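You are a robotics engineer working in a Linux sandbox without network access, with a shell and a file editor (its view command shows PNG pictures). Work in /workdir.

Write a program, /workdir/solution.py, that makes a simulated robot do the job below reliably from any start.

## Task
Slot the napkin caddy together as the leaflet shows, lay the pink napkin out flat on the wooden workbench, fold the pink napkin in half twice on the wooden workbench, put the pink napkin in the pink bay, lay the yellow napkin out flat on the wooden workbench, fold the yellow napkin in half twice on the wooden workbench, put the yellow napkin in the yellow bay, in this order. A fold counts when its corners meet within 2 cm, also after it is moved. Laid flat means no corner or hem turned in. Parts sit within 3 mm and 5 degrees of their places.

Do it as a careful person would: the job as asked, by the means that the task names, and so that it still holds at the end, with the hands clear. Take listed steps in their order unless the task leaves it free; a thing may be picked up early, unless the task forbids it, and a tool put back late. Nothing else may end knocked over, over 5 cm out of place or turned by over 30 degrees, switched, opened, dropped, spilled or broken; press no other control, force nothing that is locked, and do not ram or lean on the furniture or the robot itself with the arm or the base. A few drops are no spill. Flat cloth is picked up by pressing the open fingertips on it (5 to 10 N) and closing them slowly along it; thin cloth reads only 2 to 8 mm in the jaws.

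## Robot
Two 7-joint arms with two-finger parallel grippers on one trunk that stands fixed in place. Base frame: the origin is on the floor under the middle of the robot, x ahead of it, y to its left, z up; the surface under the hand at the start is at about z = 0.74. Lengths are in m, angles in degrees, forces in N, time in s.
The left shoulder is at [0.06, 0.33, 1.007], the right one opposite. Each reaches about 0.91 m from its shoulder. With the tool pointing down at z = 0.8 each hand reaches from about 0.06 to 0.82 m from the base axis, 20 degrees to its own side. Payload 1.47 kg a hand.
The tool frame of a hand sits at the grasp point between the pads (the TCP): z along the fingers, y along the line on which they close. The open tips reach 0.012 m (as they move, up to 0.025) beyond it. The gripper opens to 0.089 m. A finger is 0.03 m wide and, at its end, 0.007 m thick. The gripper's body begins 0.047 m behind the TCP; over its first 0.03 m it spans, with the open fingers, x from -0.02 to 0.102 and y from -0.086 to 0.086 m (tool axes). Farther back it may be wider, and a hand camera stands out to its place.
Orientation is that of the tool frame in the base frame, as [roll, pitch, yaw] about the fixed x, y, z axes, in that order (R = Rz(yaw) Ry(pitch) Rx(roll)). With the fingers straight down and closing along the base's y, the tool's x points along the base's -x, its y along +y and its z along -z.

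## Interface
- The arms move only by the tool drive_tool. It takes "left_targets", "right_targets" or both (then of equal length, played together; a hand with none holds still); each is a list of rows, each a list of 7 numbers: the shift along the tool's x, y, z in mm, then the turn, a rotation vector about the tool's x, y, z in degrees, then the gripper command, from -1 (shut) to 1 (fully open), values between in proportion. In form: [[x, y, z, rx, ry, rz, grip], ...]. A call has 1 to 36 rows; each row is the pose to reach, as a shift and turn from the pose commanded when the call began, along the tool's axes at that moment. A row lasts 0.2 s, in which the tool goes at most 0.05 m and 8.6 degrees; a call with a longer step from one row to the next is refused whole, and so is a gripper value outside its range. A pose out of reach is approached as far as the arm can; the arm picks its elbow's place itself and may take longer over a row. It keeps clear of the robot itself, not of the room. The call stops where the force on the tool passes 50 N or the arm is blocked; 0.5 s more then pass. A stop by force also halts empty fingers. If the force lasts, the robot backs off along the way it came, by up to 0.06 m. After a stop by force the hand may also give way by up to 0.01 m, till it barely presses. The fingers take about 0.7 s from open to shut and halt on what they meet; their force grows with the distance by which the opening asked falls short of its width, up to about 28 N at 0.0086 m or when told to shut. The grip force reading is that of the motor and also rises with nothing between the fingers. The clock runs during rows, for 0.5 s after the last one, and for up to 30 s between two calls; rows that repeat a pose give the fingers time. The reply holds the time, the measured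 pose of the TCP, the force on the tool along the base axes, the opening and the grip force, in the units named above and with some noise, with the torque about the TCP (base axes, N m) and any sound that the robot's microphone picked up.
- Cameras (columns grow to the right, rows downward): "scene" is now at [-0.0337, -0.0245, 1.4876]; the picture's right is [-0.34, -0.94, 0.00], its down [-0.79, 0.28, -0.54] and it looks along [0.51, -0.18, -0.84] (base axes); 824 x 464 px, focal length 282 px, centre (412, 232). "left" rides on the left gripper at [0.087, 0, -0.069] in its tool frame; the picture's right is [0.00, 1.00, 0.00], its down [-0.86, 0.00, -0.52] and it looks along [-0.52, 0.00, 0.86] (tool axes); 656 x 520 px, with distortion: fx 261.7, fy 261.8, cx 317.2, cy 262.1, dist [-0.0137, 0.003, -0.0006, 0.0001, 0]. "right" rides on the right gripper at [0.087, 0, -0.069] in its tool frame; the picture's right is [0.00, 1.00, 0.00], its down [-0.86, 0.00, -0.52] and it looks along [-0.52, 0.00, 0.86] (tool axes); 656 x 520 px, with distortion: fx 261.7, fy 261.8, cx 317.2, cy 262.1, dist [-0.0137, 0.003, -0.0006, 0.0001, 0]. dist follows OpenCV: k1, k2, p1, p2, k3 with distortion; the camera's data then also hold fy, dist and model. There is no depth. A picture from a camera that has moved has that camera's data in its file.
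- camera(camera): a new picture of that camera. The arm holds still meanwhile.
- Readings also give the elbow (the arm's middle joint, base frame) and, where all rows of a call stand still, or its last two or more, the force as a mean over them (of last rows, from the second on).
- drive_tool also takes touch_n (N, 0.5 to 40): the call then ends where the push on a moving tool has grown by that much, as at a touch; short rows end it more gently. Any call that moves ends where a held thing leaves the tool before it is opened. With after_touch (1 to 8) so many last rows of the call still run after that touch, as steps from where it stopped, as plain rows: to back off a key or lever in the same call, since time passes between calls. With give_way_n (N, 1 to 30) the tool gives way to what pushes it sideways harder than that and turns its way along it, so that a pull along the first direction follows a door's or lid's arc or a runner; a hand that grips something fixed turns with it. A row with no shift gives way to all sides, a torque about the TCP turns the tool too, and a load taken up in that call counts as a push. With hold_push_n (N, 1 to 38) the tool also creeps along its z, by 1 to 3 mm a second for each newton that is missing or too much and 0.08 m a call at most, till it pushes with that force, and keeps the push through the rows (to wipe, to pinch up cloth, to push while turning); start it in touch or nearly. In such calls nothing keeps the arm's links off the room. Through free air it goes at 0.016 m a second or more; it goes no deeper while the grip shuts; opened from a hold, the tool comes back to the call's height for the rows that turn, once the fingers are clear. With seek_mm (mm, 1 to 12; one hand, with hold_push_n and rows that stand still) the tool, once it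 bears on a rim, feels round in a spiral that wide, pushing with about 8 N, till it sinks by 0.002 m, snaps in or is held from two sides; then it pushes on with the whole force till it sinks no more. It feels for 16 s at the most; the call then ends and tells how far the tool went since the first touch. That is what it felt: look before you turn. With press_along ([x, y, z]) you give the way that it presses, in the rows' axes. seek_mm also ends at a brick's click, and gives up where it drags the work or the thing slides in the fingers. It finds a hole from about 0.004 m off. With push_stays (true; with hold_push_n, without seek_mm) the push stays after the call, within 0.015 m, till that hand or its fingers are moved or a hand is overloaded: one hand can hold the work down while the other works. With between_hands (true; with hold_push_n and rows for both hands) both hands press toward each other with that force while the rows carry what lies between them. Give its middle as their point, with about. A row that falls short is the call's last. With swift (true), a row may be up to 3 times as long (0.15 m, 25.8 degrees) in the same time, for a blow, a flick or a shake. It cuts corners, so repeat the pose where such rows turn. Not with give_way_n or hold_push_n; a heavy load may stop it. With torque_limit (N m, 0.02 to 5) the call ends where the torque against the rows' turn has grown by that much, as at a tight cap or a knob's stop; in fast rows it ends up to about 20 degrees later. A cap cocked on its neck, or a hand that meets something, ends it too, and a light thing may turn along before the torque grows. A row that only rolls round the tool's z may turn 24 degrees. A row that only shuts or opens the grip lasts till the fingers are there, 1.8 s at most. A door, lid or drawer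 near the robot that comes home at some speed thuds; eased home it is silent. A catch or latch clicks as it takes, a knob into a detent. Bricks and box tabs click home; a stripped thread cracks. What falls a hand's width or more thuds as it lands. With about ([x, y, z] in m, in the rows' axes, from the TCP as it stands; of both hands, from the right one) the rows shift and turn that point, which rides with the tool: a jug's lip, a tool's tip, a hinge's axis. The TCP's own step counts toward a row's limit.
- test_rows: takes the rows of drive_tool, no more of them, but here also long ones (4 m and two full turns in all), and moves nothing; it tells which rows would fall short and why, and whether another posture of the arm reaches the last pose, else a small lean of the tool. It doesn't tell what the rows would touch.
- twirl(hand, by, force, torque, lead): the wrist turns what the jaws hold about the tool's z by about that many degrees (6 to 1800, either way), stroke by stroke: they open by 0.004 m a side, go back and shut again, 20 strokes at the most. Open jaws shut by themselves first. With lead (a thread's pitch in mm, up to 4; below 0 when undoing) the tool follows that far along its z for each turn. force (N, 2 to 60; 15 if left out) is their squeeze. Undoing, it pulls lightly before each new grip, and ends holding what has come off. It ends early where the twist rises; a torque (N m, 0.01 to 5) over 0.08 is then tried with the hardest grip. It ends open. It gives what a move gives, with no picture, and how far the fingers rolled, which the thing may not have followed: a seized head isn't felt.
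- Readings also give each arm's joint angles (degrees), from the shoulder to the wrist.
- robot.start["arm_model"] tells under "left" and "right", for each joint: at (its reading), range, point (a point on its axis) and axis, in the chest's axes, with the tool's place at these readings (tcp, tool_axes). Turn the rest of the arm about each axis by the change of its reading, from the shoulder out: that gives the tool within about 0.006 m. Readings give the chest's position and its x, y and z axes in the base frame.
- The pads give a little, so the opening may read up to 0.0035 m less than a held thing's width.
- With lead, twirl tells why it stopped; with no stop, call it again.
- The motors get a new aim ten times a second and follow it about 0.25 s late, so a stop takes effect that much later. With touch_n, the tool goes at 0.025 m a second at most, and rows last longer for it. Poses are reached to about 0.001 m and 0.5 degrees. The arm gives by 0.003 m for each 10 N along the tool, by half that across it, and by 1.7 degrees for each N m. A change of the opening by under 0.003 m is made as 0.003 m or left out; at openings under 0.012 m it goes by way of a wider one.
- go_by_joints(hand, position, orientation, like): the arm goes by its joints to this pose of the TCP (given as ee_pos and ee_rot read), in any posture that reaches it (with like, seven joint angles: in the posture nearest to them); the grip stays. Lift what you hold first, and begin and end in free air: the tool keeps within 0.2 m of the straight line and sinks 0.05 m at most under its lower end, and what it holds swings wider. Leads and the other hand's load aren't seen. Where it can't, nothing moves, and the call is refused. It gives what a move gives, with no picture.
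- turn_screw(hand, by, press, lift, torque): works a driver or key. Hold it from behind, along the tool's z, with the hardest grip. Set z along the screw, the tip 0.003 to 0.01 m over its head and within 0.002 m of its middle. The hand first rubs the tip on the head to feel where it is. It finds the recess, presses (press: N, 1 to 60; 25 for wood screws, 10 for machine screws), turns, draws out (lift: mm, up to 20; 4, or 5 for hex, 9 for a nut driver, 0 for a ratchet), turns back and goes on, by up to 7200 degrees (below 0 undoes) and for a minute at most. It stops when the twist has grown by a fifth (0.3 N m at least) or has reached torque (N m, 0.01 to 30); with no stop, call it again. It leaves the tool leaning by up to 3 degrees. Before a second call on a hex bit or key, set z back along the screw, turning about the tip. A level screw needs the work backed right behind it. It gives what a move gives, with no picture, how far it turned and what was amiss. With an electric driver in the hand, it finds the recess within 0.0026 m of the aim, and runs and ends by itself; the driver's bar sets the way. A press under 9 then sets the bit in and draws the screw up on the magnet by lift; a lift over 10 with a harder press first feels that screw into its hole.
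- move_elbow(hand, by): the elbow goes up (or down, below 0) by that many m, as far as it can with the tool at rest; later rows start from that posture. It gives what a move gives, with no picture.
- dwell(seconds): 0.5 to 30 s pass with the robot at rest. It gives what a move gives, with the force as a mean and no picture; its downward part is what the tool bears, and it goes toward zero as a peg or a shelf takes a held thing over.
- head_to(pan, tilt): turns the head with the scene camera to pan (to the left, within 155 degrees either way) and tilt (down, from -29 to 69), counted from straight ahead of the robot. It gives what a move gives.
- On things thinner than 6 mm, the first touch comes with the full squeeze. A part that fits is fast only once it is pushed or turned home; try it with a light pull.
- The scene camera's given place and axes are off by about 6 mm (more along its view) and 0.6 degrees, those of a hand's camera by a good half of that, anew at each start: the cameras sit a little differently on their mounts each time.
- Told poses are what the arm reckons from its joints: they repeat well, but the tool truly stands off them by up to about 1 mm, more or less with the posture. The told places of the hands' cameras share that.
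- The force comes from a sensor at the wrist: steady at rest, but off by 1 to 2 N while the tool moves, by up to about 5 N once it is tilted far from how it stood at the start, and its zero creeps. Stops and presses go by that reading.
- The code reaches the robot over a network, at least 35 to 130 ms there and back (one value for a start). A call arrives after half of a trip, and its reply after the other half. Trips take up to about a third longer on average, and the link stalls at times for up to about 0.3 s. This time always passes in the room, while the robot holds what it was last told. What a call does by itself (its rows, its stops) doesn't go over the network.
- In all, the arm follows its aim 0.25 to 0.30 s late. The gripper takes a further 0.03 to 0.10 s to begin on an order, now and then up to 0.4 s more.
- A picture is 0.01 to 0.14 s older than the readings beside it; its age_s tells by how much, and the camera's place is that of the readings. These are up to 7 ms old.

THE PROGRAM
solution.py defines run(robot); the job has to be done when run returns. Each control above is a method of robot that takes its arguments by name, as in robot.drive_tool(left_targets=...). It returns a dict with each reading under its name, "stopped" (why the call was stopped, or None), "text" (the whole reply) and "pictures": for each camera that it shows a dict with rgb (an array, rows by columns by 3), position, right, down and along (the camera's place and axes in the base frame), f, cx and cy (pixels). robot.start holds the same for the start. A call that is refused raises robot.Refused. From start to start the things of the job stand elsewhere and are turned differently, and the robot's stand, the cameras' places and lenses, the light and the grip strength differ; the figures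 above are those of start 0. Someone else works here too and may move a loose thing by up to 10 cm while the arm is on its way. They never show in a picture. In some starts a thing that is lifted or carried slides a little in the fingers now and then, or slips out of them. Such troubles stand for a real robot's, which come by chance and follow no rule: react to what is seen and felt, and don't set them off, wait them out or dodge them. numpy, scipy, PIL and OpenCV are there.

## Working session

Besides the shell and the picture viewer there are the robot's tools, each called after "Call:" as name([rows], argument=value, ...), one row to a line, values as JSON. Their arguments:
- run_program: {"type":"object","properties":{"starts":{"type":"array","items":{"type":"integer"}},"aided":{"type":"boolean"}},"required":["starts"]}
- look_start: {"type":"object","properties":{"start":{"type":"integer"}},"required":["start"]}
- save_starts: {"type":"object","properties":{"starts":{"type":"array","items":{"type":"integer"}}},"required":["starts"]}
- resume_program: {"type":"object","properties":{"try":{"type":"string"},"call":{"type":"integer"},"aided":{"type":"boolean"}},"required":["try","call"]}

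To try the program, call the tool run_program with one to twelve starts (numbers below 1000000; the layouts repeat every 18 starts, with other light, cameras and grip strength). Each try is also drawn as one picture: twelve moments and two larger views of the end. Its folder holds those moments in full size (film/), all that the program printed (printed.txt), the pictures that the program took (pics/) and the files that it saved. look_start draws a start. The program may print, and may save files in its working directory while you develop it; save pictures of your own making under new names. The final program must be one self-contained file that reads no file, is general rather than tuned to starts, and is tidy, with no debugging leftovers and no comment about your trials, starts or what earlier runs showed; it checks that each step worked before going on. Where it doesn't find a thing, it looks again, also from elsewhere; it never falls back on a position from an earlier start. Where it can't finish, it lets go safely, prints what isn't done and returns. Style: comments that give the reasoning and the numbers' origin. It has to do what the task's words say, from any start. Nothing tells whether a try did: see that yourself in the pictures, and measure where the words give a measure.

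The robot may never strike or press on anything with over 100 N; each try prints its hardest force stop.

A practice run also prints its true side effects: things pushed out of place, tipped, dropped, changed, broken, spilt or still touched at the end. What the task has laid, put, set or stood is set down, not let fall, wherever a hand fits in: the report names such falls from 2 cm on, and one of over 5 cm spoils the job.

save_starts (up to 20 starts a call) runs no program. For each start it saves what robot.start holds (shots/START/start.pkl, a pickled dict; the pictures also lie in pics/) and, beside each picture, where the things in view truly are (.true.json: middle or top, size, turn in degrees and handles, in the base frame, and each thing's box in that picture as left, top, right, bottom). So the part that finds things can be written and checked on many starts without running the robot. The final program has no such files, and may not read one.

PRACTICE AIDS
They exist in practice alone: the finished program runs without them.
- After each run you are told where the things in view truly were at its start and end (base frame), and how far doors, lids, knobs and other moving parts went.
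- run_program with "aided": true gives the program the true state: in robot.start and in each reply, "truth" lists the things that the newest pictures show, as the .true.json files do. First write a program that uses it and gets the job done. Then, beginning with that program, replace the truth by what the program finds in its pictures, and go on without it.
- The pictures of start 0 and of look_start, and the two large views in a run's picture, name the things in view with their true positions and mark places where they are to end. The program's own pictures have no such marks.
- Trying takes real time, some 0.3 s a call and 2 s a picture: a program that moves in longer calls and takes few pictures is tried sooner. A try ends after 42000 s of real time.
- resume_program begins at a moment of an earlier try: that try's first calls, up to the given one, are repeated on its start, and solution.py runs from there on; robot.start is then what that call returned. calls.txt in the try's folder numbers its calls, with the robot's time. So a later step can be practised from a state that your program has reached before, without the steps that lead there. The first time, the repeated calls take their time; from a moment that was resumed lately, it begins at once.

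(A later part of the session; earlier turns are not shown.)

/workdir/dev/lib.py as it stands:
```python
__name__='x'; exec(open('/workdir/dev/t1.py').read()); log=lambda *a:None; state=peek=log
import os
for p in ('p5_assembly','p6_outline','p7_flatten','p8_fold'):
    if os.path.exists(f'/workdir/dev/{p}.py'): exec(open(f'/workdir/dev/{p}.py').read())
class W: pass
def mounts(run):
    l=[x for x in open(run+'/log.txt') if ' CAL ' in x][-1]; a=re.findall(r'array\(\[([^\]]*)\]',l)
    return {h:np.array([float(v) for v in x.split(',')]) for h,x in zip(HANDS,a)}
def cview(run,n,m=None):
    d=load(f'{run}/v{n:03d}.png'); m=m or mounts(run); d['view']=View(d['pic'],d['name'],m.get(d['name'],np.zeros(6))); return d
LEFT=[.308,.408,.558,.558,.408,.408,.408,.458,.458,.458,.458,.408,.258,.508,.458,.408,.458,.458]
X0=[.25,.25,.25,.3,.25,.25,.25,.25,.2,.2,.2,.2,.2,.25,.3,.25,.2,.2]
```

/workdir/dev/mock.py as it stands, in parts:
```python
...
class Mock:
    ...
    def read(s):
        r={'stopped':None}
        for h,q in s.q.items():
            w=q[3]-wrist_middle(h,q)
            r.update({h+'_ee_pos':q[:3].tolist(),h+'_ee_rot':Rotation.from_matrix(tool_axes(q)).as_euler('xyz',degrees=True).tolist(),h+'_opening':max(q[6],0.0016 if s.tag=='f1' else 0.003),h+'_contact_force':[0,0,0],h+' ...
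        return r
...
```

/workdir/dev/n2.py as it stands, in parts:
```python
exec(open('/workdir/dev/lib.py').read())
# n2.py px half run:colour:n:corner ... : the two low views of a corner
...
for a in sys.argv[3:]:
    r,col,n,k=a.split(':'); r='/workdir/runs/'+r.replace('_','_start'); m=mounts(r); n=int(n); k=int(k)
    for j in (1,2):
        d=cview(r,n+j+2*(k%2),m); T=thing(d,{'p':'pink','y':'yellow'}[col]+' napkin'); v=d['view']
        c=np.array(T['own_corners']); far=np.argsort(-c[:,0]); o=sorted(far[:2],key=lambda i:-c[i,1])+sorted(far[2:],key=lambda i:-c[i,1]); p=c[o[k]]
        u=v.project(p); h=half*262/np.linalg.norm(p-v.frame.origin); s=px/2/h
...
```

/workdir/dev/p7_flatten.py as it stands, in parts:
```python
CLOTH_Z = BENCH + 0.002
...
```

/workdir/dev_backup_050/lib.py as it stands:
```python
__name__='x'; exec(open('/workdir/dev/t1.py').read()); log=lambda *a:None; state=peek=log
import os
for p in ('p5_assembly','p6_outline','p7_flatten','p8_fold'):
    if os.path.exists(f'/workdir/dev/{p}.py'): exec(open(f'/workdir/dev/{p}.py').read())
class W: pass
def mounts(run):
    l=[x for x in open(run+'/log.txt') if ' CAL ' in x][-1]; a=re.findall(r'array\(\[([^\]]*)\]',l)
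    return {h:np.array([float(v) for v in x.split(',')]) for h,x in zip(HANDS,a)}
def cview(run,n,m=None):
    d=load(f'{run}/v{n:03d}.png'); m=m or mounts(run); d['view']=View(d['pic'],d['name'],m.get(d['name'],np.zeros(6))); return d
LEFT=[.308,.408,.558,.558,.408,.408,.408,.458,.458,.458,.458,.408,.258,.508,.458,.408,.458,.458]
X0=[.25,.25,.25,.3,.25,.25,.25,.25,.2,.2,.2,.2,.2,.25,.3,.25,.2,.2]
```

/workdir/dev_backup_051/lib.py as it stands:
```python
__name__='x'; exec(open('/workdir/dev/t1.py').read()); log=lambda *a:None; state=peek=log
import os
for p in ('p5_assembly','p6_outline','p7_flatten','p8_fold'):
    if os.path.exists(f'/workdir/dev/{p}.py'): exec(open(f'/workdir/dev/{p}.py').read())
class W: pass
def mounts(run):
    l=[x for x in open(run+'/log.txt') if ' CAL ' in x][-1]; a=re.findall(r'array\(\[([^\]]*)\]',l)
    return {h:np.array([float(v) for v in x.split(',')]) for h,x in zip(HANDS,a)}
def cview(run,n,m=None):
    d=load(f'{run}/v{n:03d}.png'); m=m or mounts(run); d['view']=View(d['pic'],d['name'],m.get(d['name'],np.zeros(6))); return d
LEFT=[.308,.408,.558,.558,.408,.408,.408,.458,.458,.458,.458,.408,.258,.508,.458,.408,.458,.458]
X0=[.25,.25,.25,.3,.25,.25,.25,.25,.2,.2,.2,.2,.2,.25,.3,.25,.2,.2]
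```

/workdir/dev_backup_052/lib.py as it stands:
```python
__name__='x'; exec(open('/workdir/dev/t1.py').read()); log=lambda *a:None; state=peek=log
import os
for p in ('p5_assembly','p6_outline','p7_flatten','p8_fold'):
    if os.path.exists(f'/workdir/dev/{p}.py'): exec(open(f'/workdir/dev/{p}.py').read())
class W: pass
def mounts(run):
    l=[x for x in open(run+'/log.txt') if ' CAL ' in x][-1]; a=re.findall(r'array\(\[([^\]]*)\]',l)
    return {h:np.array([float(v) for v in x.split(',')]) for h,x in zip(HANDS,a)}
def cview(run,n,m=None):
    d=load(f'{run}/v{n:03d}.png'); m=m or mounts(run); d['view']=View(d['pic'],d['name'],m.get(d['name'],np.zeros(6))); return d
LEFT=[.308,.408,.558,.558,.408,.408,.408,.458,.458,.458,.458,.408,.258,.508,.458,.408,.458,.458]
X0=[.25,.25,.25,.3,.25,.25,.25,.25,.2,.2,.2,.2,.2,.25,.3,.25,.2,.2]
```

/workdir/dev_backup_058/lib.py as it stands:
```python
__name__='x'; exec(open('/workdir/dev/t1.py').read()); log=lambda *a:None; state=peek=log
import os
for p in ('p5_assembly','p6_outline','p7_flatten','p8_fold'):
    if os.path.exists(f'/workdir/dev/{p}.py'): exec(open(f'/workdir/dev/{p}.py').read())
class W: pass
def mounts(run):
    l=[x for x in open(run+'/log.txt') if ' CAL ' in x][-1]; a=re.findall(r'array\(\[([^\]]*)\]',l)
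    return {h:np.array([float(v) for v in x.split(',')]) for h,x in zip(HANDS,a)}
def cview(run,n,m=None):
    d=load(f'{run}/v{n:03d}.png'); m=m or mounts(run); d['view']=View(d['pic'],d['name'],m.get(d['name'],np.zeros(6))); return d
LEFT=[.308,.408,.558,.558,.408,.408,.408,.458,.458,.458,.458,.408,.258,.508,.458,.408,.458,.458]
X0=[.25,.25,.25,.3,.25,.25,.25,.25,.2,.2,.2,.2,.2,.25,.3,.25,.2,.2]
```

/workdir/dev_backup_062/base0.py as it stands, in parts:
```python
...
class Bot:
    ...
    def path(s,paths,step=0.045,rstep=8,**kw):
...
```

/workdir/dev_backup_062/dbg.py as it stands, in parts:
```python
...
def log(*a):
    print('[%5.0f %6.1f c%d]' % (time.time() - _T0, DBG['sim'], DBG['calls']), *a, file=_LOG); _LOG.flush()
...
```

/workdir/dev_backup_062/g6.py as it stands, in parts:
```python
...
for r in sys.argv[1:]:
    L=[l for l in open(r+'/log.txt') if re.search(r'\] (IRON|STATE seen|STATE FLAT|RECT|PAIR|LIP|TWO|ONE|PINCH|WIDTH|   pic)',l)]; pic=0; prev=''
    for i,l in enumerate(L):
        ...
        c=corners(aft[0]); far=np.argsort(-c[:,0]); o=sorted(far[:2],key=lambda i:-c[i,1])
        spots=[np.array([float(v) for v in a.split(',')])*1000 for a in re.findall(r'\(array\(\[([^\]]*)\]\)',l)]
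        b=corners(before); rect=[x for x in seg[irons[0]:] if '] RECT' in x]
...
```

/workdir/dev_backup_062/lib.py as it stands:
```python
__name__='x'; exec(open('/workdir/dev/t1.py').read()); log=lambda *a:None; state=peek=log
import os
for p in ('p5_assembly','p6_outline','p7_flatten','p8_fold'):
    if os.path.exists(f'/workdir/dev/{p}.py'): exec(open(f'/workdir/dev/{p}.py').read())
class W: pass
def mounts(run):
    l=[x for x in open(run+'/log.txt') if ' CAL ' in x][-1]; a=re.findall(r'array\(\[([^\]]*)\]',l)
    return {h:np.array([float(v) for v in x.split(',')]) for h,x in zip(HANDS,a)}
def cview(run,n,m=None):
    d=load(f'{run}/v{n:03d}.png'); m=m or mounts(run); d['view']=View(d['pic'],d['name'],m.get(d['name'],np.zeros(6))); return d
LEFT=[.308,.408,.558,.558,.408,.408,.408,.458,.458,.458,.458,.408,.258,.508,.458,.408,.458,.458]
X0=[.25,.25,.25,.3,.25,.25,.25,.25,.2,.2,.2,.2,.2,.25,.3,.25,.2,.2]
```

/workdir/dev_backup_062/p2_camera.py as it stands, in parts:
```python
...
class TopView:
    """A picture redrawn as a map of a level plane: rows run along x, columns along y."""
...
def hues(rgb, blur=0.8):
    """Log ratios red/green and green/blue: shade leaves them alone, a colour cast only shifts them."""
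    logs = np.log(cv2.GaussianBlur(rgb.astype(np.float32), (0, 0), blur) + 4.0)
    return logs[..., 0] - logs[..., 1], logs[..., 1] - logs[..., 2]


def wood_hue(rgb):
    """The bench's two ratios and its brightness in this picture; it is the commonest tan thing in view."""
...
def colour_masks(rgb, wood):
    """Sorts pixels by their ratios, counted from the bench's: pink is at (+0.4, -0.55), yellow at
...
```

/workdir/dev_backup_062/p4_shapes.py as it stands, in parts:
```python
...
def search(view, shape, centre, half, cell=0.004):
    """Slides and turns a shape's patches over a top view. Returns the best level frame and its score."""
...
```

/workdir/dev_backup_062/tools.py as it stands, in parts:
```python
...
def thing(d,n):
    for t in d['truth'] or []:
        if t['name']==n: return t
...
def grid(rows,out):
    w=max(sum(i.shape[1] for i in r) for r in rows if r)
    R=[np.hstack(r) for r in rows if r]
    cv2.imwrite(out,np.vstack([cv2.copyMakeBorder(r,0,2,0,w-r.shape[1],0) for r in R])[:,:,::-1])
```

View /workdir/dev/v.png

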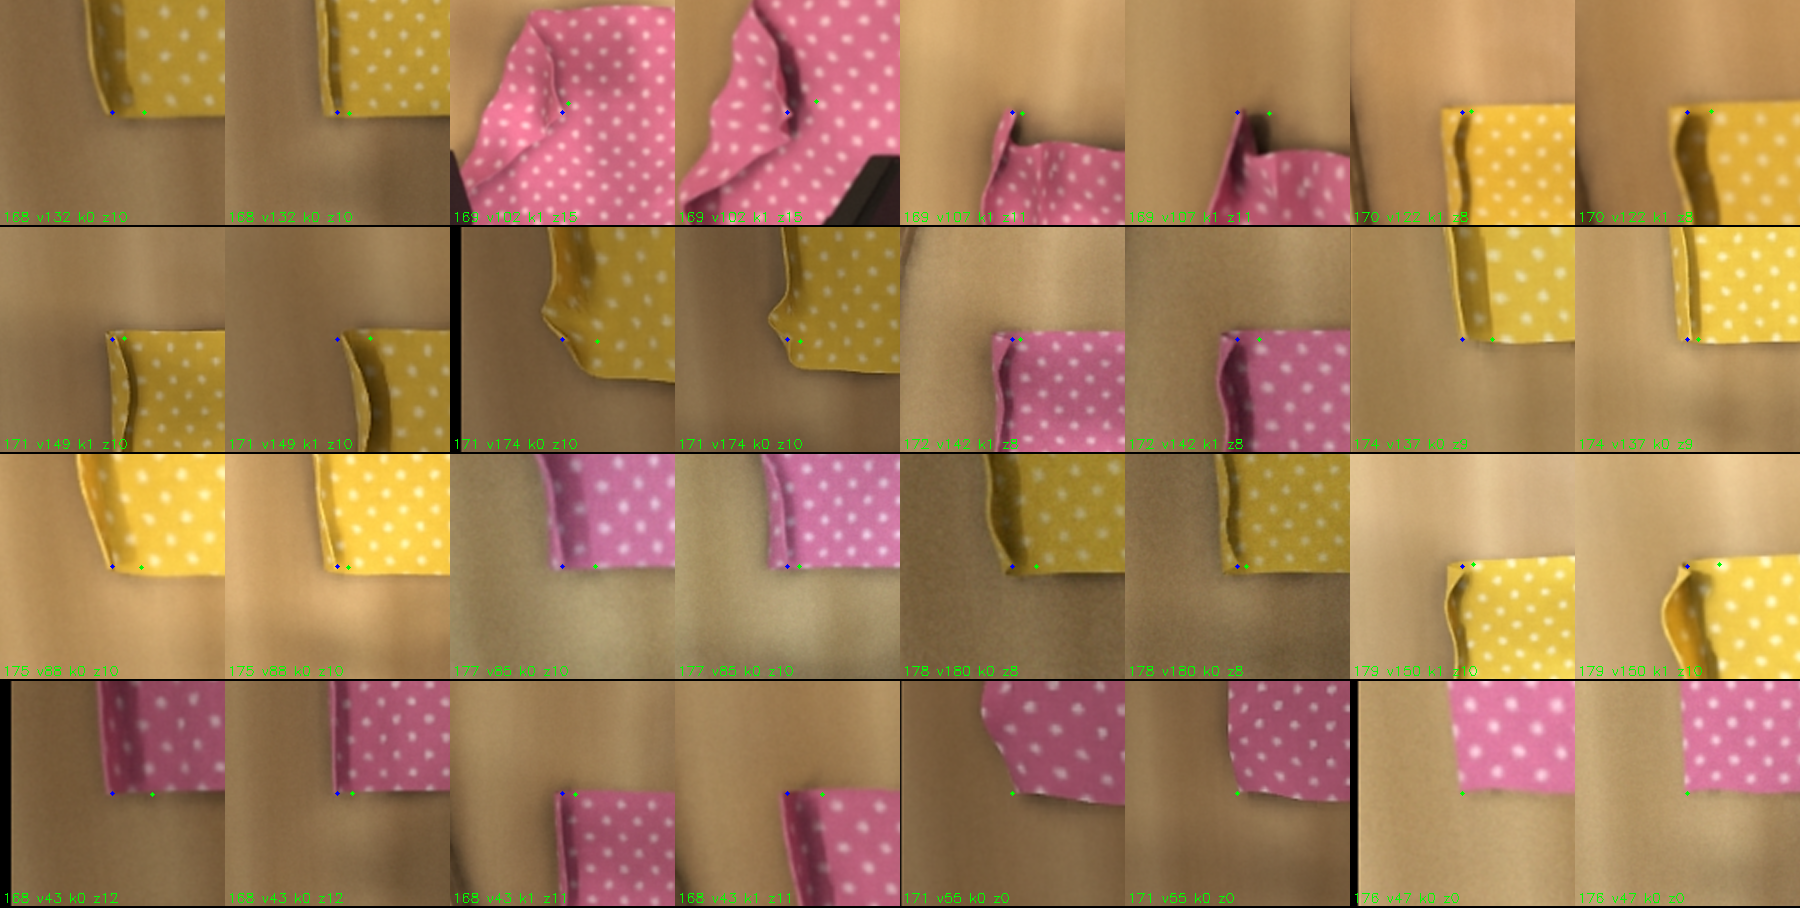

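```bash
cd /workdir; for r in runs/063* runs/058*; do echo $r $(tail -1 $r/log.txt | cut -c1-24); done; python3 dev/sum.py runs/063_start173 runs/063_start172 | sed 's/IRON//g' | cut -c1-6000
```

```text
runs/063_start168 [13445 3030.7 c1683]
runs/063_start169 [13631 3044.3 c1628]
runs/063_start170 [12975 3013.9 c1714]
runs/063_start171 [11115 2757.7 c1533]
runs/063_start172 [13310 3008.7 c1603]
runs/063_start173 [ 9287 2004.5 c1084]
runs/063_start174 [12914 3039.1 c1699]
runs/063_start175 [11196 2372.2 c1315]
runs/063_start176 [ 8455 1855.9 c994]
runs/063_start177 [14532 3018.1 c1577]
runs/063_start178 [12790 2685.8 c1501]
runs/063_start179 [13013 3023.8 c1687]
runs/058_start156 [ 7537 2167.2 c1213]
runs/058_start157 [ 5185 1344.2 c750]
runs/058_start158 [ 6282 1652.3 c909]
runs/058_start159 [ 4917 1338.7 c761]
runs/058_start160 [ 9333 2206.1 c1196]
runs/058_start161 [ 422 209.0 c120]
runs/058_start162 [10745 2773.9 c1535]
runs/058_start163 [ 456 232.9 c129]
runs/058_start164 [ 1123 481.9 c307]
runs/058_start165 [ 7929 2020.3 c1103]
runs/058_start166 [ 433 224.7 c120]
runs/058_start167 [ 8619 2342.7 c1253]
== runs/063_start173 CAL0.5 SPACE 0.197 0.536 0.072 0.410  | v37 c224 0.3 DRAG  | v38 c232 0.3 DRAG  | v39 c239 0.3 DRAG  | v40 c247 0.3  | v42 c253 0.21 0.0 ONE p25  | v43 c266 0.57 1.8 FLIP+26 p20,25 w204,20,25  | v44 c285 0.97 R(y2 251x253 g3/18/8/4 b2 d14) R(y2 251x253 g3/18/8/4 b2 d14) R(y2 251x253 g3/18/8/4 b2 d14) R(y2 251x253 g3/18/8/4 b2 d14)          | v49 c339 0.98 R(y2 252x252 g3/3/3/4 b3 d5) R(y2 252x252 g3/3/3/4 b3 d5) R(y2 252x252 g3/3/3/4 b3 d5) R(y2 252x252 g3/3/3/4 b3 d5) R(y2 252x252 g3/3/3/4 b3 d5) 2.4 FLIP+3 p25,20 w223,25,20  | v54 c370 0.98 R(y1 250x254 g4/8/3/3 b4 d6) R(y1 250x254 g4/8/3/3 b4 d6) R(y1 250x254 g4/8/3/3 b4 d6) R(y1 250x254 g4/8/3/3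 b4 d6)          | v59 c424 0.99 R(y1 254x254 g3/4/0/4 b3 d4) R(y1 254x254 g3/4/0/4 b3 d4) R(y1 254x254 g3/4/0/4 b3 d4) R(y1 254x254 g3/4/0/4 b3 d4) R(y1 254x254 g3/4/0/4 b3 d4) **FLAT [247,253,249,256,356,354] l17,17,5  | v64 c451 0.5 R(y1 127x257 g1/3/3/2 b6 d3) NOTE shade1 [7, 5] True **FOLD1 [3,254,2,256,257,253]  | v65 c458 0.49 R(y-0 127x255 g1/5/6/2 b6 d4) over20 f20  | v66 c471 0.24 R(y0 130x130 g2/1/3/2 b2 d2) NOTE shade 14 True **FOLD2 [2,11,8,2,9,4]  | v67 c479 0.26 R(y0 129x130 g0/2/1/3 b2 d2) over23 f31 o31,31 BAY **INBAY [5,13,2,6,9,11] R(y-176 132x127 g1/2/6/4 b10 d3) NOTE shade bay 9 SPACE 0.197 0.536 0.073 0.411  | v81 c522 0.3 0.7 ONE p28  | v82 c536 0.39 0.8 STRA+22 p20,20 w169,20,20  | v83 c555 0.7 0.0 ONE p25  | v84 c569 0.41 0.6 STRA+1 p25,20 w129,25,20  | v85 c588 0.39 R(y3 128x116 g9/1/22/3 b57 d42) 1.3 ONE p25  | v86 c601 0.38 R(y15 138x201 g9/23/15/1 b27 d45) 1.5 FLIP+6 p17,20 w188,17,20  | v87 c620 0.87 R(y1 232x242 g3/1/23/3 b11 d66) R(y1 232x242 g3/1/23/3 b11 d66) 2.2 FLIP+4 p17,20 w212,17,20  | v88 c639 0.98 R(y-0 250x244 g4/1/3/6 b10 d76) R(y-0 250x244 g4/1/3/6 b10 d76) 2.3 FLIP-0 p25,25 w217,25,25  | v89 c658 0.95 R(y-1 245x249 g8/4/1/1 b8 d59) R(y-1 245x249 g8/4/1/1 b8 d59) 2.1 FLIP-0 p87,25 w212,87,25  | v90 c677 0.96 2.4 STRA+92 p20,17 w222,20,17  | v91 c696 0.97 R(y-1 250x254 g12/14/7/2 b4 d13) R(y-1 250x254 g12/14/7/2 b4 d13) 2.1 STRA+89 p20,25 w214,20,25  | v96 c727 0.93 R(y3 242x253 g7/0/3/13 b5 d11) R(y3 242x253 g7/0/3/13 b5 d11) 2.0 STRA-87 p76,20 w212,84,20  | v101 c758 0.98 R(y1 253x250 g14/2/6/5 b5 d47) NOTE squared 0.008  | v102 c765 0.96 1.6 STRA+89 p25,73 w215,25,76  | v103 c784 0.97 1.0 FLIP+5 !!c789 s are from after the stop); the commanded pose is now the measured one p0,20 p20,20 w254,20,0  | v104 c808 0.43 1.8 FLIP-19 p25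,20 w223,25,20  | v105 c827 0.45 0.8 ONE p76  | v106 c841 0.34 0.0 ONE p28  | v107 c855 0.51 0.7 STRA+27 p20,28 w160,20,25  | v108 c874 0.81 1.5 STRA+94 !!c876 1: the arm would meet the other arm; short by 0.004 m and 1.0 degrees) p20,25 w227,20,25  | v109 c893 0.85 0.6 ONE p31  | v110 c907 0.6 0.4 FLIP-22 p28,25 w211,28,25  | v111 c926 0.75 R(y7 191x225 g7/19/1/9 b34 d95) 1.8 ONE !!c930 s are from after the stop); the commanded pose is now the measured one p20  | v112 c939 0.56 1.6 STRA+12 p67,20 w214,28,20  | v113 c958 0.75 1.9 STRA-1 p28,20 w225,28,20  | v114 c977 0.78 1.7 FLIP+5 p17,20 w220,17,20  | v115 c996 0.97 0.8 ONE p0 p87  | v116 c1016 0.39 0.8 STRA-8 p20,25 w221,20,25  | v117 c1035 0.41 1.2 ONE p28  | v118 c1049 0.37 1.3 STRA+11 p20,25 w228,20,25  | v119 c1068 0.67 1.7 FLIP-64 p28,20 w207,28,20 FAILED the yellow napkin could not be laid flat
== runs/063_start172 CAL0.5 SPACE 0.199 0.502 0.120 0.461  | v37 c224 0.25  | v39 c230 0.35 1.2 ONE p40  | v40 c243 0.31 1.0 STRA-9 p21,23 w159,21,23  | v41 c262 0.53 R(y-11 188x183 g1/15/2/7 b23 d11) 1.7 FLIP-6 p21,27 w144,21,27  | v42 c281 0.78 R(y1 251x208 g13/12/4/6 b16 d16) R(y1 251x208 g13/12/4/6 b16 d16) 2.5 STRA+87 !!c282 9: the arm would meet the other arm; short by 0.028 m and 3.0 degrees) p21,21 w209,21,21  | v43 c300 0.95 R(y-0 253x252 g5/12/9/28 b2 d21) R(y-0 253x252 g5/12/9/28 b2 d21) 1.9 STRA-87 p23,21 w216,23,21  | v48 c331 0.96 R(y-3 251x253 g27/3/5/8 b6 d19) R(y-3 251x253 g27/3/5/8 b6 d19) 2.4 STRA+86 !!c347 the arm would meet the robot's body; short by 0.011 m and 0.0 degrees) !!c348 the arm would meet the robot's body; short by 0.027 m and 0.0 degrees) p0,21 p27,21 w217,23,21  | v53 c369 0.92 R(y-5 244x253 g3/20/13/27 b3 d19) R(y-5 244x253 g3/20/13/27 b3 d19) 1.5 STRA-92 p21,21 w211,21,21  | v58 c400 0.93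 R(y-5 249x252 g27/8/9/10 b4 d18) R(y-5 249x252 g27/8/9/10 b4 d18) 1.5 STRA+86 p21,21 w195,21,21  | v63 c431 0.97 R(y3 254x255 g5/16/11/26 b2 d19) R(y3 254x255 g5/16/11/26 b2 d19) 2.0 STRA-83 p27,21 w213,27,21  | v68 c462 0.95 R(y-3 249x255 g25/3/9/9 b4 d18) R(y-3 249x255 g25/3/9/9 b4 d18) 2.3 STRA+88 !!c478 the arm would meet the robot's body; short by 0.014 m and 0.0 degrees) !!c479  the arm would meet the robot's body; short by 0.03 m and 0.0 degrees) p0,21 p21,21 w210,21,21  | v73 c500 0.89 R(y-5 237x253 g3/14/9/25 b9 d19) R(y-5 237x253 g3/14/9/25 b9 d19) 1.7 STRA-95 p21,21 w221,21,21  | v78 c531 0.95 R(y-3 250x252 g25/0/9/9 b4 d18) R(y-3 250x252 g25/0/9/9 b4 d18) 2.1 STRA+87 p21,80 w205,21,71  | v83 c562 0.95 R(y-2 250x253 g2/11/6/24 b5 d17) NOTE squared 0.007  | v84 c569 0.93 1.8 STRA-88 p23,21 w219,21,21  | v85 c588 0.95 2.2 STRA+88 p21,21 w201,21,21  | v86 c607 0.95 1.6 STRA-86 p21,21 w212,21,21  | v87 c626 0.96 1.8 STRA+85 p21,84 w209,21,84  | v88 c645 0.98 1.7 STRA-89 p21,21 w216,21,21  | v89 c664 0.95 2.4 STRA+88 p21,21 w203,21,21  | v90 c683 0.96 1.9 STRA-88 p21,21 w214,21,21  | v91 c702 0.96 2.5 STRA+89 p21,21 w210,21,21  | v92 c721 0.95 1.9 STRA-89 p17,21 w210,17,21  | v93 c740 0.93 2.0 STRA+85 p21,21 w207,21,21  | v94 c759 0.95 1.8 STRA-89 p21,21 w204,21,21  | v95 c778 0.94 2.1 STRA+85 p21,71 w214,21,67  | v96 c797 0.95 2.3 FLIP+88 p21,17 w214,21,17  | v97 c816 0.96 R(y1 252x254 g8/7/2/9 b4 d8) R(y1 252x254 g8/7/2/9 b4 d8)          | v98 c859 0.97 R(y2 253x254 g7/3/2/6 b3 d6) R(y2 253x254 g7/3/2/6 b3 d6) R(y2 253x254 g7/3/2/6 b3 d6) **FLAT [248,247,251,249,353,350] l17,0,9 SPOILT the hem of the pink napkin could not be gripped  | v99 c873 0.96 R(y2 252x254 g7/3/1/7 b3 d6) R(y2 252x254 g7/3/1/7 b3 d6) R(y2 252x254 g7/3/1/7 b3 d6) NOTE squared 0.01  | v104 c893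 0.97 2.5 FLIP+91 p17,17 w227,17,17  | v105 c912 0.98 R(y3 252x254 g2/2/1/6 b5 d5) R(y3 252x254 g2/2/1/6 b5 d5) R(y3 252x254 g2/2/1/6 b5 d5) R(y3 252x254 g2/2/1/6 b5 d5) NOTE squared 0.011  | v110 c932 0.97 2.4 FLIP+0 p17,21 w216,17,21  | v111 c951 0.98 R(y-4 253x256 g4/5/11/1 b2 d9) R(y-4 253x256 g4/5/11/1 b2 d9) R(y-4 253x256 g4/5/11/1 b2 d9) 2.5 FLIP-4 p21,17 w215,21,17  | v116 c982 0.89 R(y-1 229x254 g3/1/4/4 b10 d4) R(y-1 229x254 g3/1/4/4 b10 d4) R(y-1 229x254 g3/1/4/4 b10 d4) R(y-1 229x254 g3/1/4/4 b10 d4)          | v121 c1035 0.98 R(y0 254x252 g3/2/1/4 b3 d3) R(y0 254x252 g3/2/1/4 b3 d3) R(y0 254x252 g3/2/1/4 b3 d3) R(y0 254x252 g3/2/1/4 b3 d3) R(y0 254x252 g3/2/1/4 b3 d3) **FLAT [251,250,247,253,357,350] l17,13,37 SPOILT the hem of the pink napkin could not be gripped  | v126 c1061 0.97 R(y0 246x256 g3/3/1/4 b6 d6) R(y0 246x256 g3/3/1/4 b6 d6) 2.5 FLIP+2 !!c1077 the arm would meet the robot's body; short by 0.013 m and 0.0 degrees) !!c1078 the arm would meet the robot's body; short by 0.029 m and 0.0 degrees) p0,21 p21,21 w224,21,21  | v131 c1099 0.98 R(y-6 252x256 g3/1/8/2 b3 d5) R(y-6 252x256 g3/1/8/2 b3 d5) R(y-6 252x256 g3/1/8/2 b3 d5) R(y-6 252x256 g3/1/8/2 b3 d5) NOTE squared -0.013  | v136 c1119 0.95 R(y-2 247x256 g6/0/8/1 b2 d4)          | v137 c1162 0.98 R(y-1 252x256 g2/3/2/3 b3 d4) R(y-1 252x256 g2/3/2/3 b3 d4) R(y-1 252x256 g2/3/2/3 b3 d4) R(y-1 252x256 g2/3/2/3 b3 d4) R(y-1 252x256 g2/3/2/3 b3 d4) 2.5 FLIP-1 p21,21 w222,21,21  | v142 c1193 0.96 R(y3 246x256 g1/6/0/4 b2 d4) R(y3 246x256 g1/6/0/4 b2 d4) R(y3 246x256 g1/6/0/4 b2 d4) 2.5 FLIP+2 p21,21 w220,21,21  | v147 c1224 0.95 R(y-2 243x256 g5/0/4/2 b4 d5) R(y-2 243x256 g5/0/4/2 b4 d5) R(y-2 243x256 g5/0/4/2 b4 d5) R(y-2 243x256 g5/0/4/2 b4 d5)          | v152 c1277 0.98 R(y-2 250x256 g4/0/1/3 b6 d5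) R(y-2 250x256 g4/0/1/3 b6 d5) R(y-2 250x256 g4/0/1/3 b6 d5) R(y-2 250x256 g4/0/1/3 b6 d5) R(y-2 250x256 g4/0/1/3 b6 d5) 2.4 FLIP-2 p21,21 w223,21,21  | v157 c1308 0.95 R(y-1 245x255 g2/2/1/3 b2 d2) R(y-1 245x255 g2/2/1/3 b2 d2) R(y-1 245x255 g2/2/1/3 b2 d2) 2.4 FLIP-1 p21,21 w222,21,21  | v162 c1339 0.98 R(y0 244x257 g4/0/6/4 b3 d6) R(y0 244x257 g4/0/6/4 b3 d6) R(y0 244x257 g4/0/6/4 b3 d6) R(y0 244x257 g4/0/6/4 b3 d6)   !!c1363 t 4 at its end (1 is at the shoulder); short by 0.0 m and 0.0 degrees)        | v167 c1392 0.98 R(y1 250x256 g5/1/0/3 b5 d3) R(y1 250x256 g5/1/0/3 b5 d3) R(y1 250x256 g5/1/0/3 b5 d3) R(y1 250x256 g5/1/0/3 b5 d3) R(y1 250x256 g5/1/0/3 b5 d3) 2.4 FLIP+0 p21,21 w223,21,21  | v172 c1423 0.96 R(y-0 244x255 g1/2/0/2 b2 d1) R(y-0 244x255 g1/2/0/2 b2 d1) R(y-0 244x255 g1/2/0/2 b2 d1) 2.4 FLIP-1 p21,21 w224,21,21  | v177 c1454 0.96 R(y-2 243x257 g3/0/0/2 b3 d2) R(y-2 243x257 g3/0/0/2 b3 d2) R(y-2 243x257 g3/0/0/2 b3 d2) R(y-2 243x257 g3/0/0/2 b3 d2)          | v182 c1507 0.98 R(y-1 250x256 g4/0/0/3 b6 d4) R(y-1 250x256 g4/0/0/3 b6 d4) R(y-1 250x256 g4/0/0/3 b6 d4) R(y-1 250x256 g4/0/0/3 b6 d4) R(y-1 250x256 g4/0/0/3 b6 d4) **FLAT [254,249,258,250,359,355] l17,17,9  | v187 c1534 0.51 R(y-1 126x258 g0/2/2/1 b2 d1) NOTE shade1 [8, 8] True **FOLD1 [255,2,257,6,257,255]  | v188 c1541 0.49 R(y-0 127x253 g0/3/3/1 b3 d2) over22 f21  | v189 c1553 0.26 R(y0 130x129 g1/1/2/3 b2 d2) NOTE shade 13 True **FOLD2 [2,8,11,3,10,3]  | 
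```

```bash
cd /workdir; cat > dev/n3.py <<'EOF'
exec(open('/workdir/dev/lib.py').read())
# n3.py px run colour a b : top views of every 'seen' state, with what was done next
px=int(sys.argv[1]); r='/workdir/runs/'+sys.argv[2].replace('_','_start'); col={'p':'pink','y':'yellow'}[sys.argv[3]]; a,b=int(sys.argv[4]),int(sys.argv[5]); m=mounts(r)
ev=[]; pic=0
for l in open(r+'/log.txt'):
    if ' pic v' in l: pic=int(re.search(r'v(\d+)',l)[1])
    if 'STATE seen' in l: ev.append([pic,'',[]])
    if ev and ' TWO ' in l: ev[-1][1]+=('F' if 'FLIP' in l else 'S')+'%+.0f'%float(l.split()[-1]); ev[-1][2]=[[float(x) for x in s.split(',')] for s in re.findall(r"\(array\(\[([^\]]*)\]",l)]
    if ev and ' ONE ' in l: ev[-1][1]+='ONE'; ev[-1][2]=[[float(x) for x in re.search(r'(?:left|right) \[([^\]]*)\]',l)[1].split()]]
    if ev and ' IRON ' in l: ev[-1][1]+='i'
    if ev and ' PAIR ' in l: ev[-1][1]+='%.1f '%float(l.split('PAIR')[1].split()[0])
ims=[]
for n,t,sp in ev:
    if not a<=n<=b: continue
    d=cview(r,n,m); T=thing(d,col+' napkin')
    if T is None: continue
    c=np.array(T['own_corners']); mid=np.array(T['centre'][:2]); top=TopView(d['view'],mid,0.17,CLOTH_Z,0.34/px); im=top.rgb[::-1,::-1].copy()
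    f=lambda p:tuple(int(x) for x in (px-(np.array(p[:2])-top.corner)/top.cell)[::-1])
    for i,p in enumerate(c): cv2.circle(im,f(p),2,(0,0,255),-1); cv2.putText(im,'%d:%d'%(i,round(p[2]*1000-741)),f(p),0,0.4,(0,0,255),1)
    for p in sp: cv2.circle(im,f(p),5,(255,255,255),1)
    cv2.putText(im,'v%d %s'%(n,t),(2,px-4),0,0.5,(0,255,0),1); ims.append(im)
n=1800//px; grid([ims[i:i+n] for i in range(0,len(ims),n)],'/workdir/dev/v.png')
EOF
python3 dev/n3.py 300 063_173 y 81 119
```

```text
(no output)
```

View /workdir/dev/v.png

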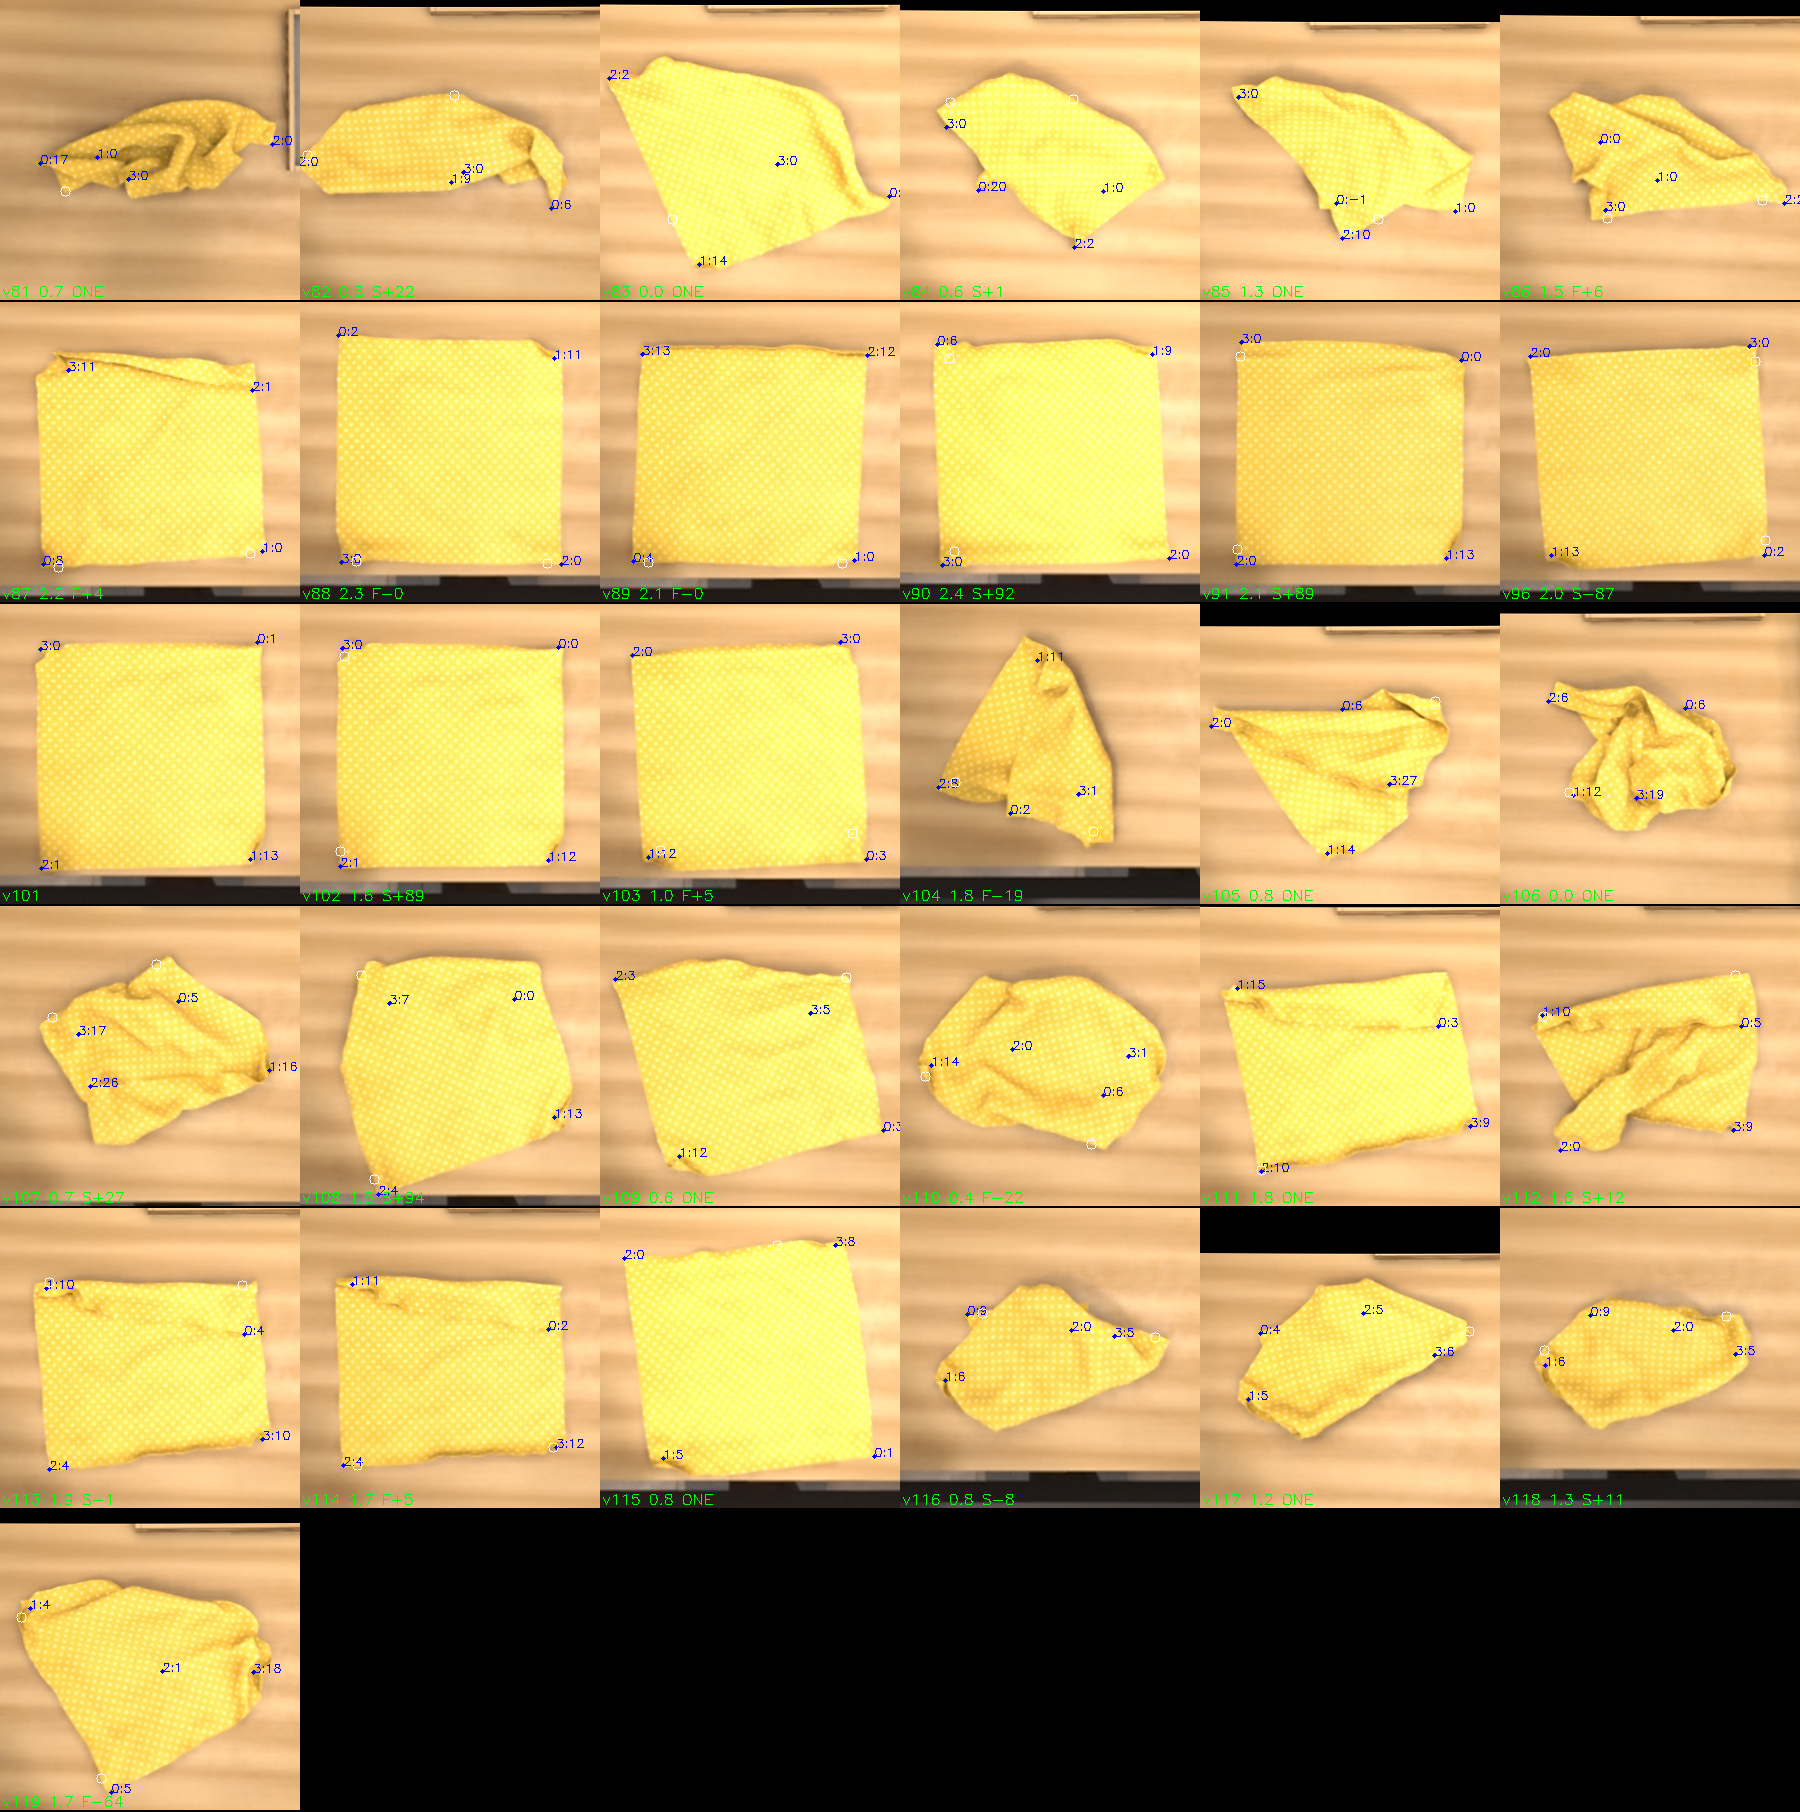

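```bash
cd /workdir; cat > dev/n4.py <<'EOF'
exec(open('/workdir/dev/lib.py').read())
ims=[]
for r,col,ns in (('063_start173','yellow',(83,88,89,103,111,115)),):
  r='runs/'+r; m=mounts(r)
  for n in ns:
    d=cview(r,n,m); T=thing(d,col+' napkin'); top=TopView(d['view'],np.array(T['centre'][:2]),0.17,CLOTH_Z,0.34/300)
    M=colour_masks(top.rgb,top.wood)[col]; im=top.rgb.copy(); im[M]=im[M]//2
    red,green=hues(top.rgb); print(n,top.wood,top.rgb[140:160,140:160].mean((0,1)),np.percentile(red[120:180,120:180]-top.wood[0],[5,50,95]),np.percentile(green[120:180,120:180]-top.wood[1],[5,50,95]))
    ims.append(im[::-1,::-1])
grid([ims],'dev/v.png')
EOF
python3 dev/n4.py
```

```text
83 (np.float32(0.22320962), np.float32(0.3593657), np.float64(183.0)) [254.365 254.095 126.005] [-0.2247 -0.2226 -0.2067] [0.1742 0.357  0.4622]
88 (np.float32(0.2270751), np.float32(0.36144257), np.float64(171.0)) [253.595  242.3025 115.4025] [-0.2144 -0.1762 -0.1536] [0.2256 0.3957 0.4769]
89 (np.float32(0.22736359), np.float32(0.36138916), np.float64(171.0)) [253.315  239.6425 112.325 ] [-0.2127 -0.173  -0.1467] [0.226  0.4026 0.4863]
103 (np.float32(0.22518921), np.float32(0.3608508), np.float64(177.0)) [253.6175 247.8    117.355 ] [-0.2232 -0.2068 -0.1829] [0.2101 0.383  0.4705]
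111 (np.float32(0.22450876), np.float32(0.3605504), np.float64(180.0)) [253.8925 249.885  118.5825] [-0.2244 -0.2101 -0.1525] [0.2056 0.3966 0.5232]
115 (np.float32(0.22002912), np.float32(0.36036658), np.float64(184.0)) [254.     252.405  119.2275] [-0.2213 -0.2192 -0.2065] [0.1898 0.3639 0.4671]
```

View /workdir/dev/v.png

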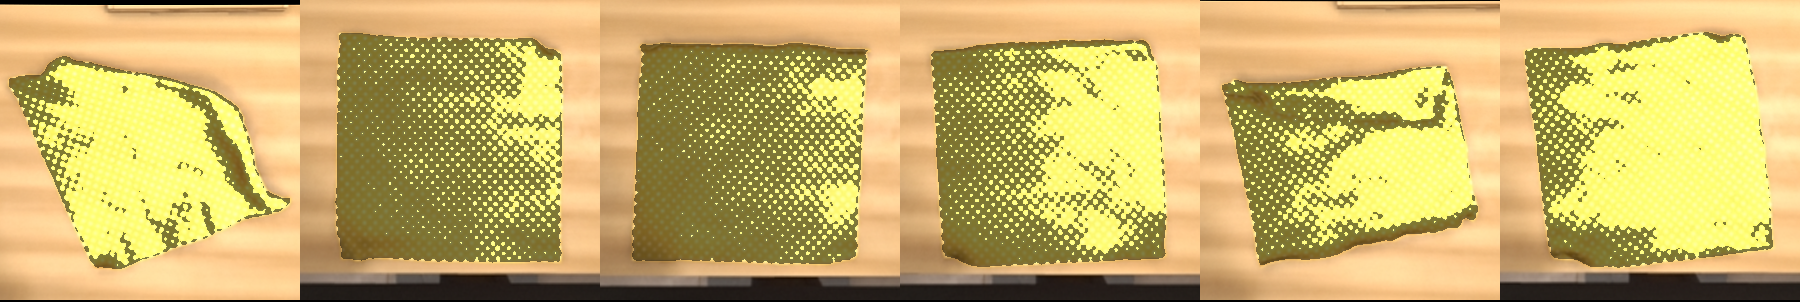

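```bash
cd /workdir; ls runs | sed 's/_start.*//' | uniq -c | tail -32 | tr '\n' ' '; cat > dev/n5.py <<'EOF'
exec(open('/workdir/dev/lib.py').read())
import json
R=[]
for f in sorted(glob.glob('runs/0[4-6]*/log.txt')):
    r=f[:-8]; pic=0; seen=[]
    for l in open(f):
        if ' pic v' in l: pic=int(re.search(r'v(\d+)',l)[1])
        if 'STATE seen' in l: seen.append(pic)
    if not seen or not os.path.exists(r+'/v%03d.png'%seen[-1]): continue
    im=cv2.imread(r+'/v%03d.png'%seen[-1])[:,:,::-1]; w=wood_hue(im); M=colour_masks(im,w)['wood']
    c=im[100:300,150:500][M[100:300,150:500]]
    if len(c)>100: R.append((round(float(np.percentile(c[:,1],90))),r[5:].replace('_start','_'),seen[-1],np.percentile(c,90,axis=0).astype(int).tolist(),round(float(w[0]),2),round(float(w[1]),2)))
S={}
for x in R: S[x[1][4:]]=x
R=sorted(S.values()); print(len(R)); print([x[0] for x in R]); print(R[-14:]); print(R[:5])
pickle.dump(R,open('dev/n5.pkl','wb'))
EOF
python3 dev/n5.py
```

```text
      1 032       1 033       1 034       1 035       1 036       1 037       1 038       1 039       1 040       1 041       1 042       1 043       1 044       1 045       1 046       1 047       8 048       1 049       1 050      10 051      12 052       1 053      12 054       1 055      12 056      12 057      12 058      10 059       6 060       6 061       6 062      12 063 82
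[112, 113, 121, 122, 125, 126, 127, 127, 129, 130, 130, 133, 134, 135, 136, 137, 137, 137, 139, 139, 139, 140, 143, 143, 144, 144, 144, 144, 144, 144, 145, 146, 146, 146, 147, 148, 149, 150, 152, 153, 153, 153, 154, 155, 155, 156, 156, 157, 159, 160, 163, 163, 164, 165, 165, 167, 168, 168, 168, 169, 170, 172, 172, 172, 173, 174, 174, 175, 179, 180, 181, 181, 182, 183, 187, 188, 188, 190, 191, 191, 192, 200]
[(179, '052_119', 75, [216, 179, 131], 0.2, 0.34), (180, '063_175', 152, [219, 180, 125], 0.22, 0.4), (181, '048_74', 26, [216, 181, 136], 0.19, 0.32), (181, '063_170', 201, [230, 181, 125], 0.25, 0.4), (182, '054_129', 95, [215, 182, 126], 0.18, 0.39), (183, '057_152', 63, [225, 183, 133], 0.21, 0.34), (187, '057_148', 48, [219, 187, 139], 0.17, 0.33), (188, '052_116', 95, [229, 188, 136], 0.21, 0.35), (188, '058_162', 144, [224, 188, 135], 0.2, 0.36), (190, '052_111', 68, [211, 190, 153], 0.12, 0.25), (191, '051_93', 88, [224, 191, 147], 0.18, 0.29), (191, '063_179', 214, [220, 191, 146], 0.16, 0.31), (192, '057_154', 57, [213, 192, 153], 0.12, 0.25), (200, '063_173', 119, [247, 200, 144], 0.23, 0.36)]
[(112, '063_171', 194, [137, 112, 79], 0.22, 0.37), (113, '058_167', 129, [141, 113, 77], 0.23, 0.4), (121, '051_98', 65, [146, 121, 82], 0.21, 0.4), (122, '063_178', 199, [144, 122, 86], 0.19, 0.37), (125, '051_91', 92, [157, 125, 85], 0.25, 0.39)]
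```

```bash
cd /workdir; python3 dev/n3.py 300 063_172 p 39 127
```

```text
(no output)
```

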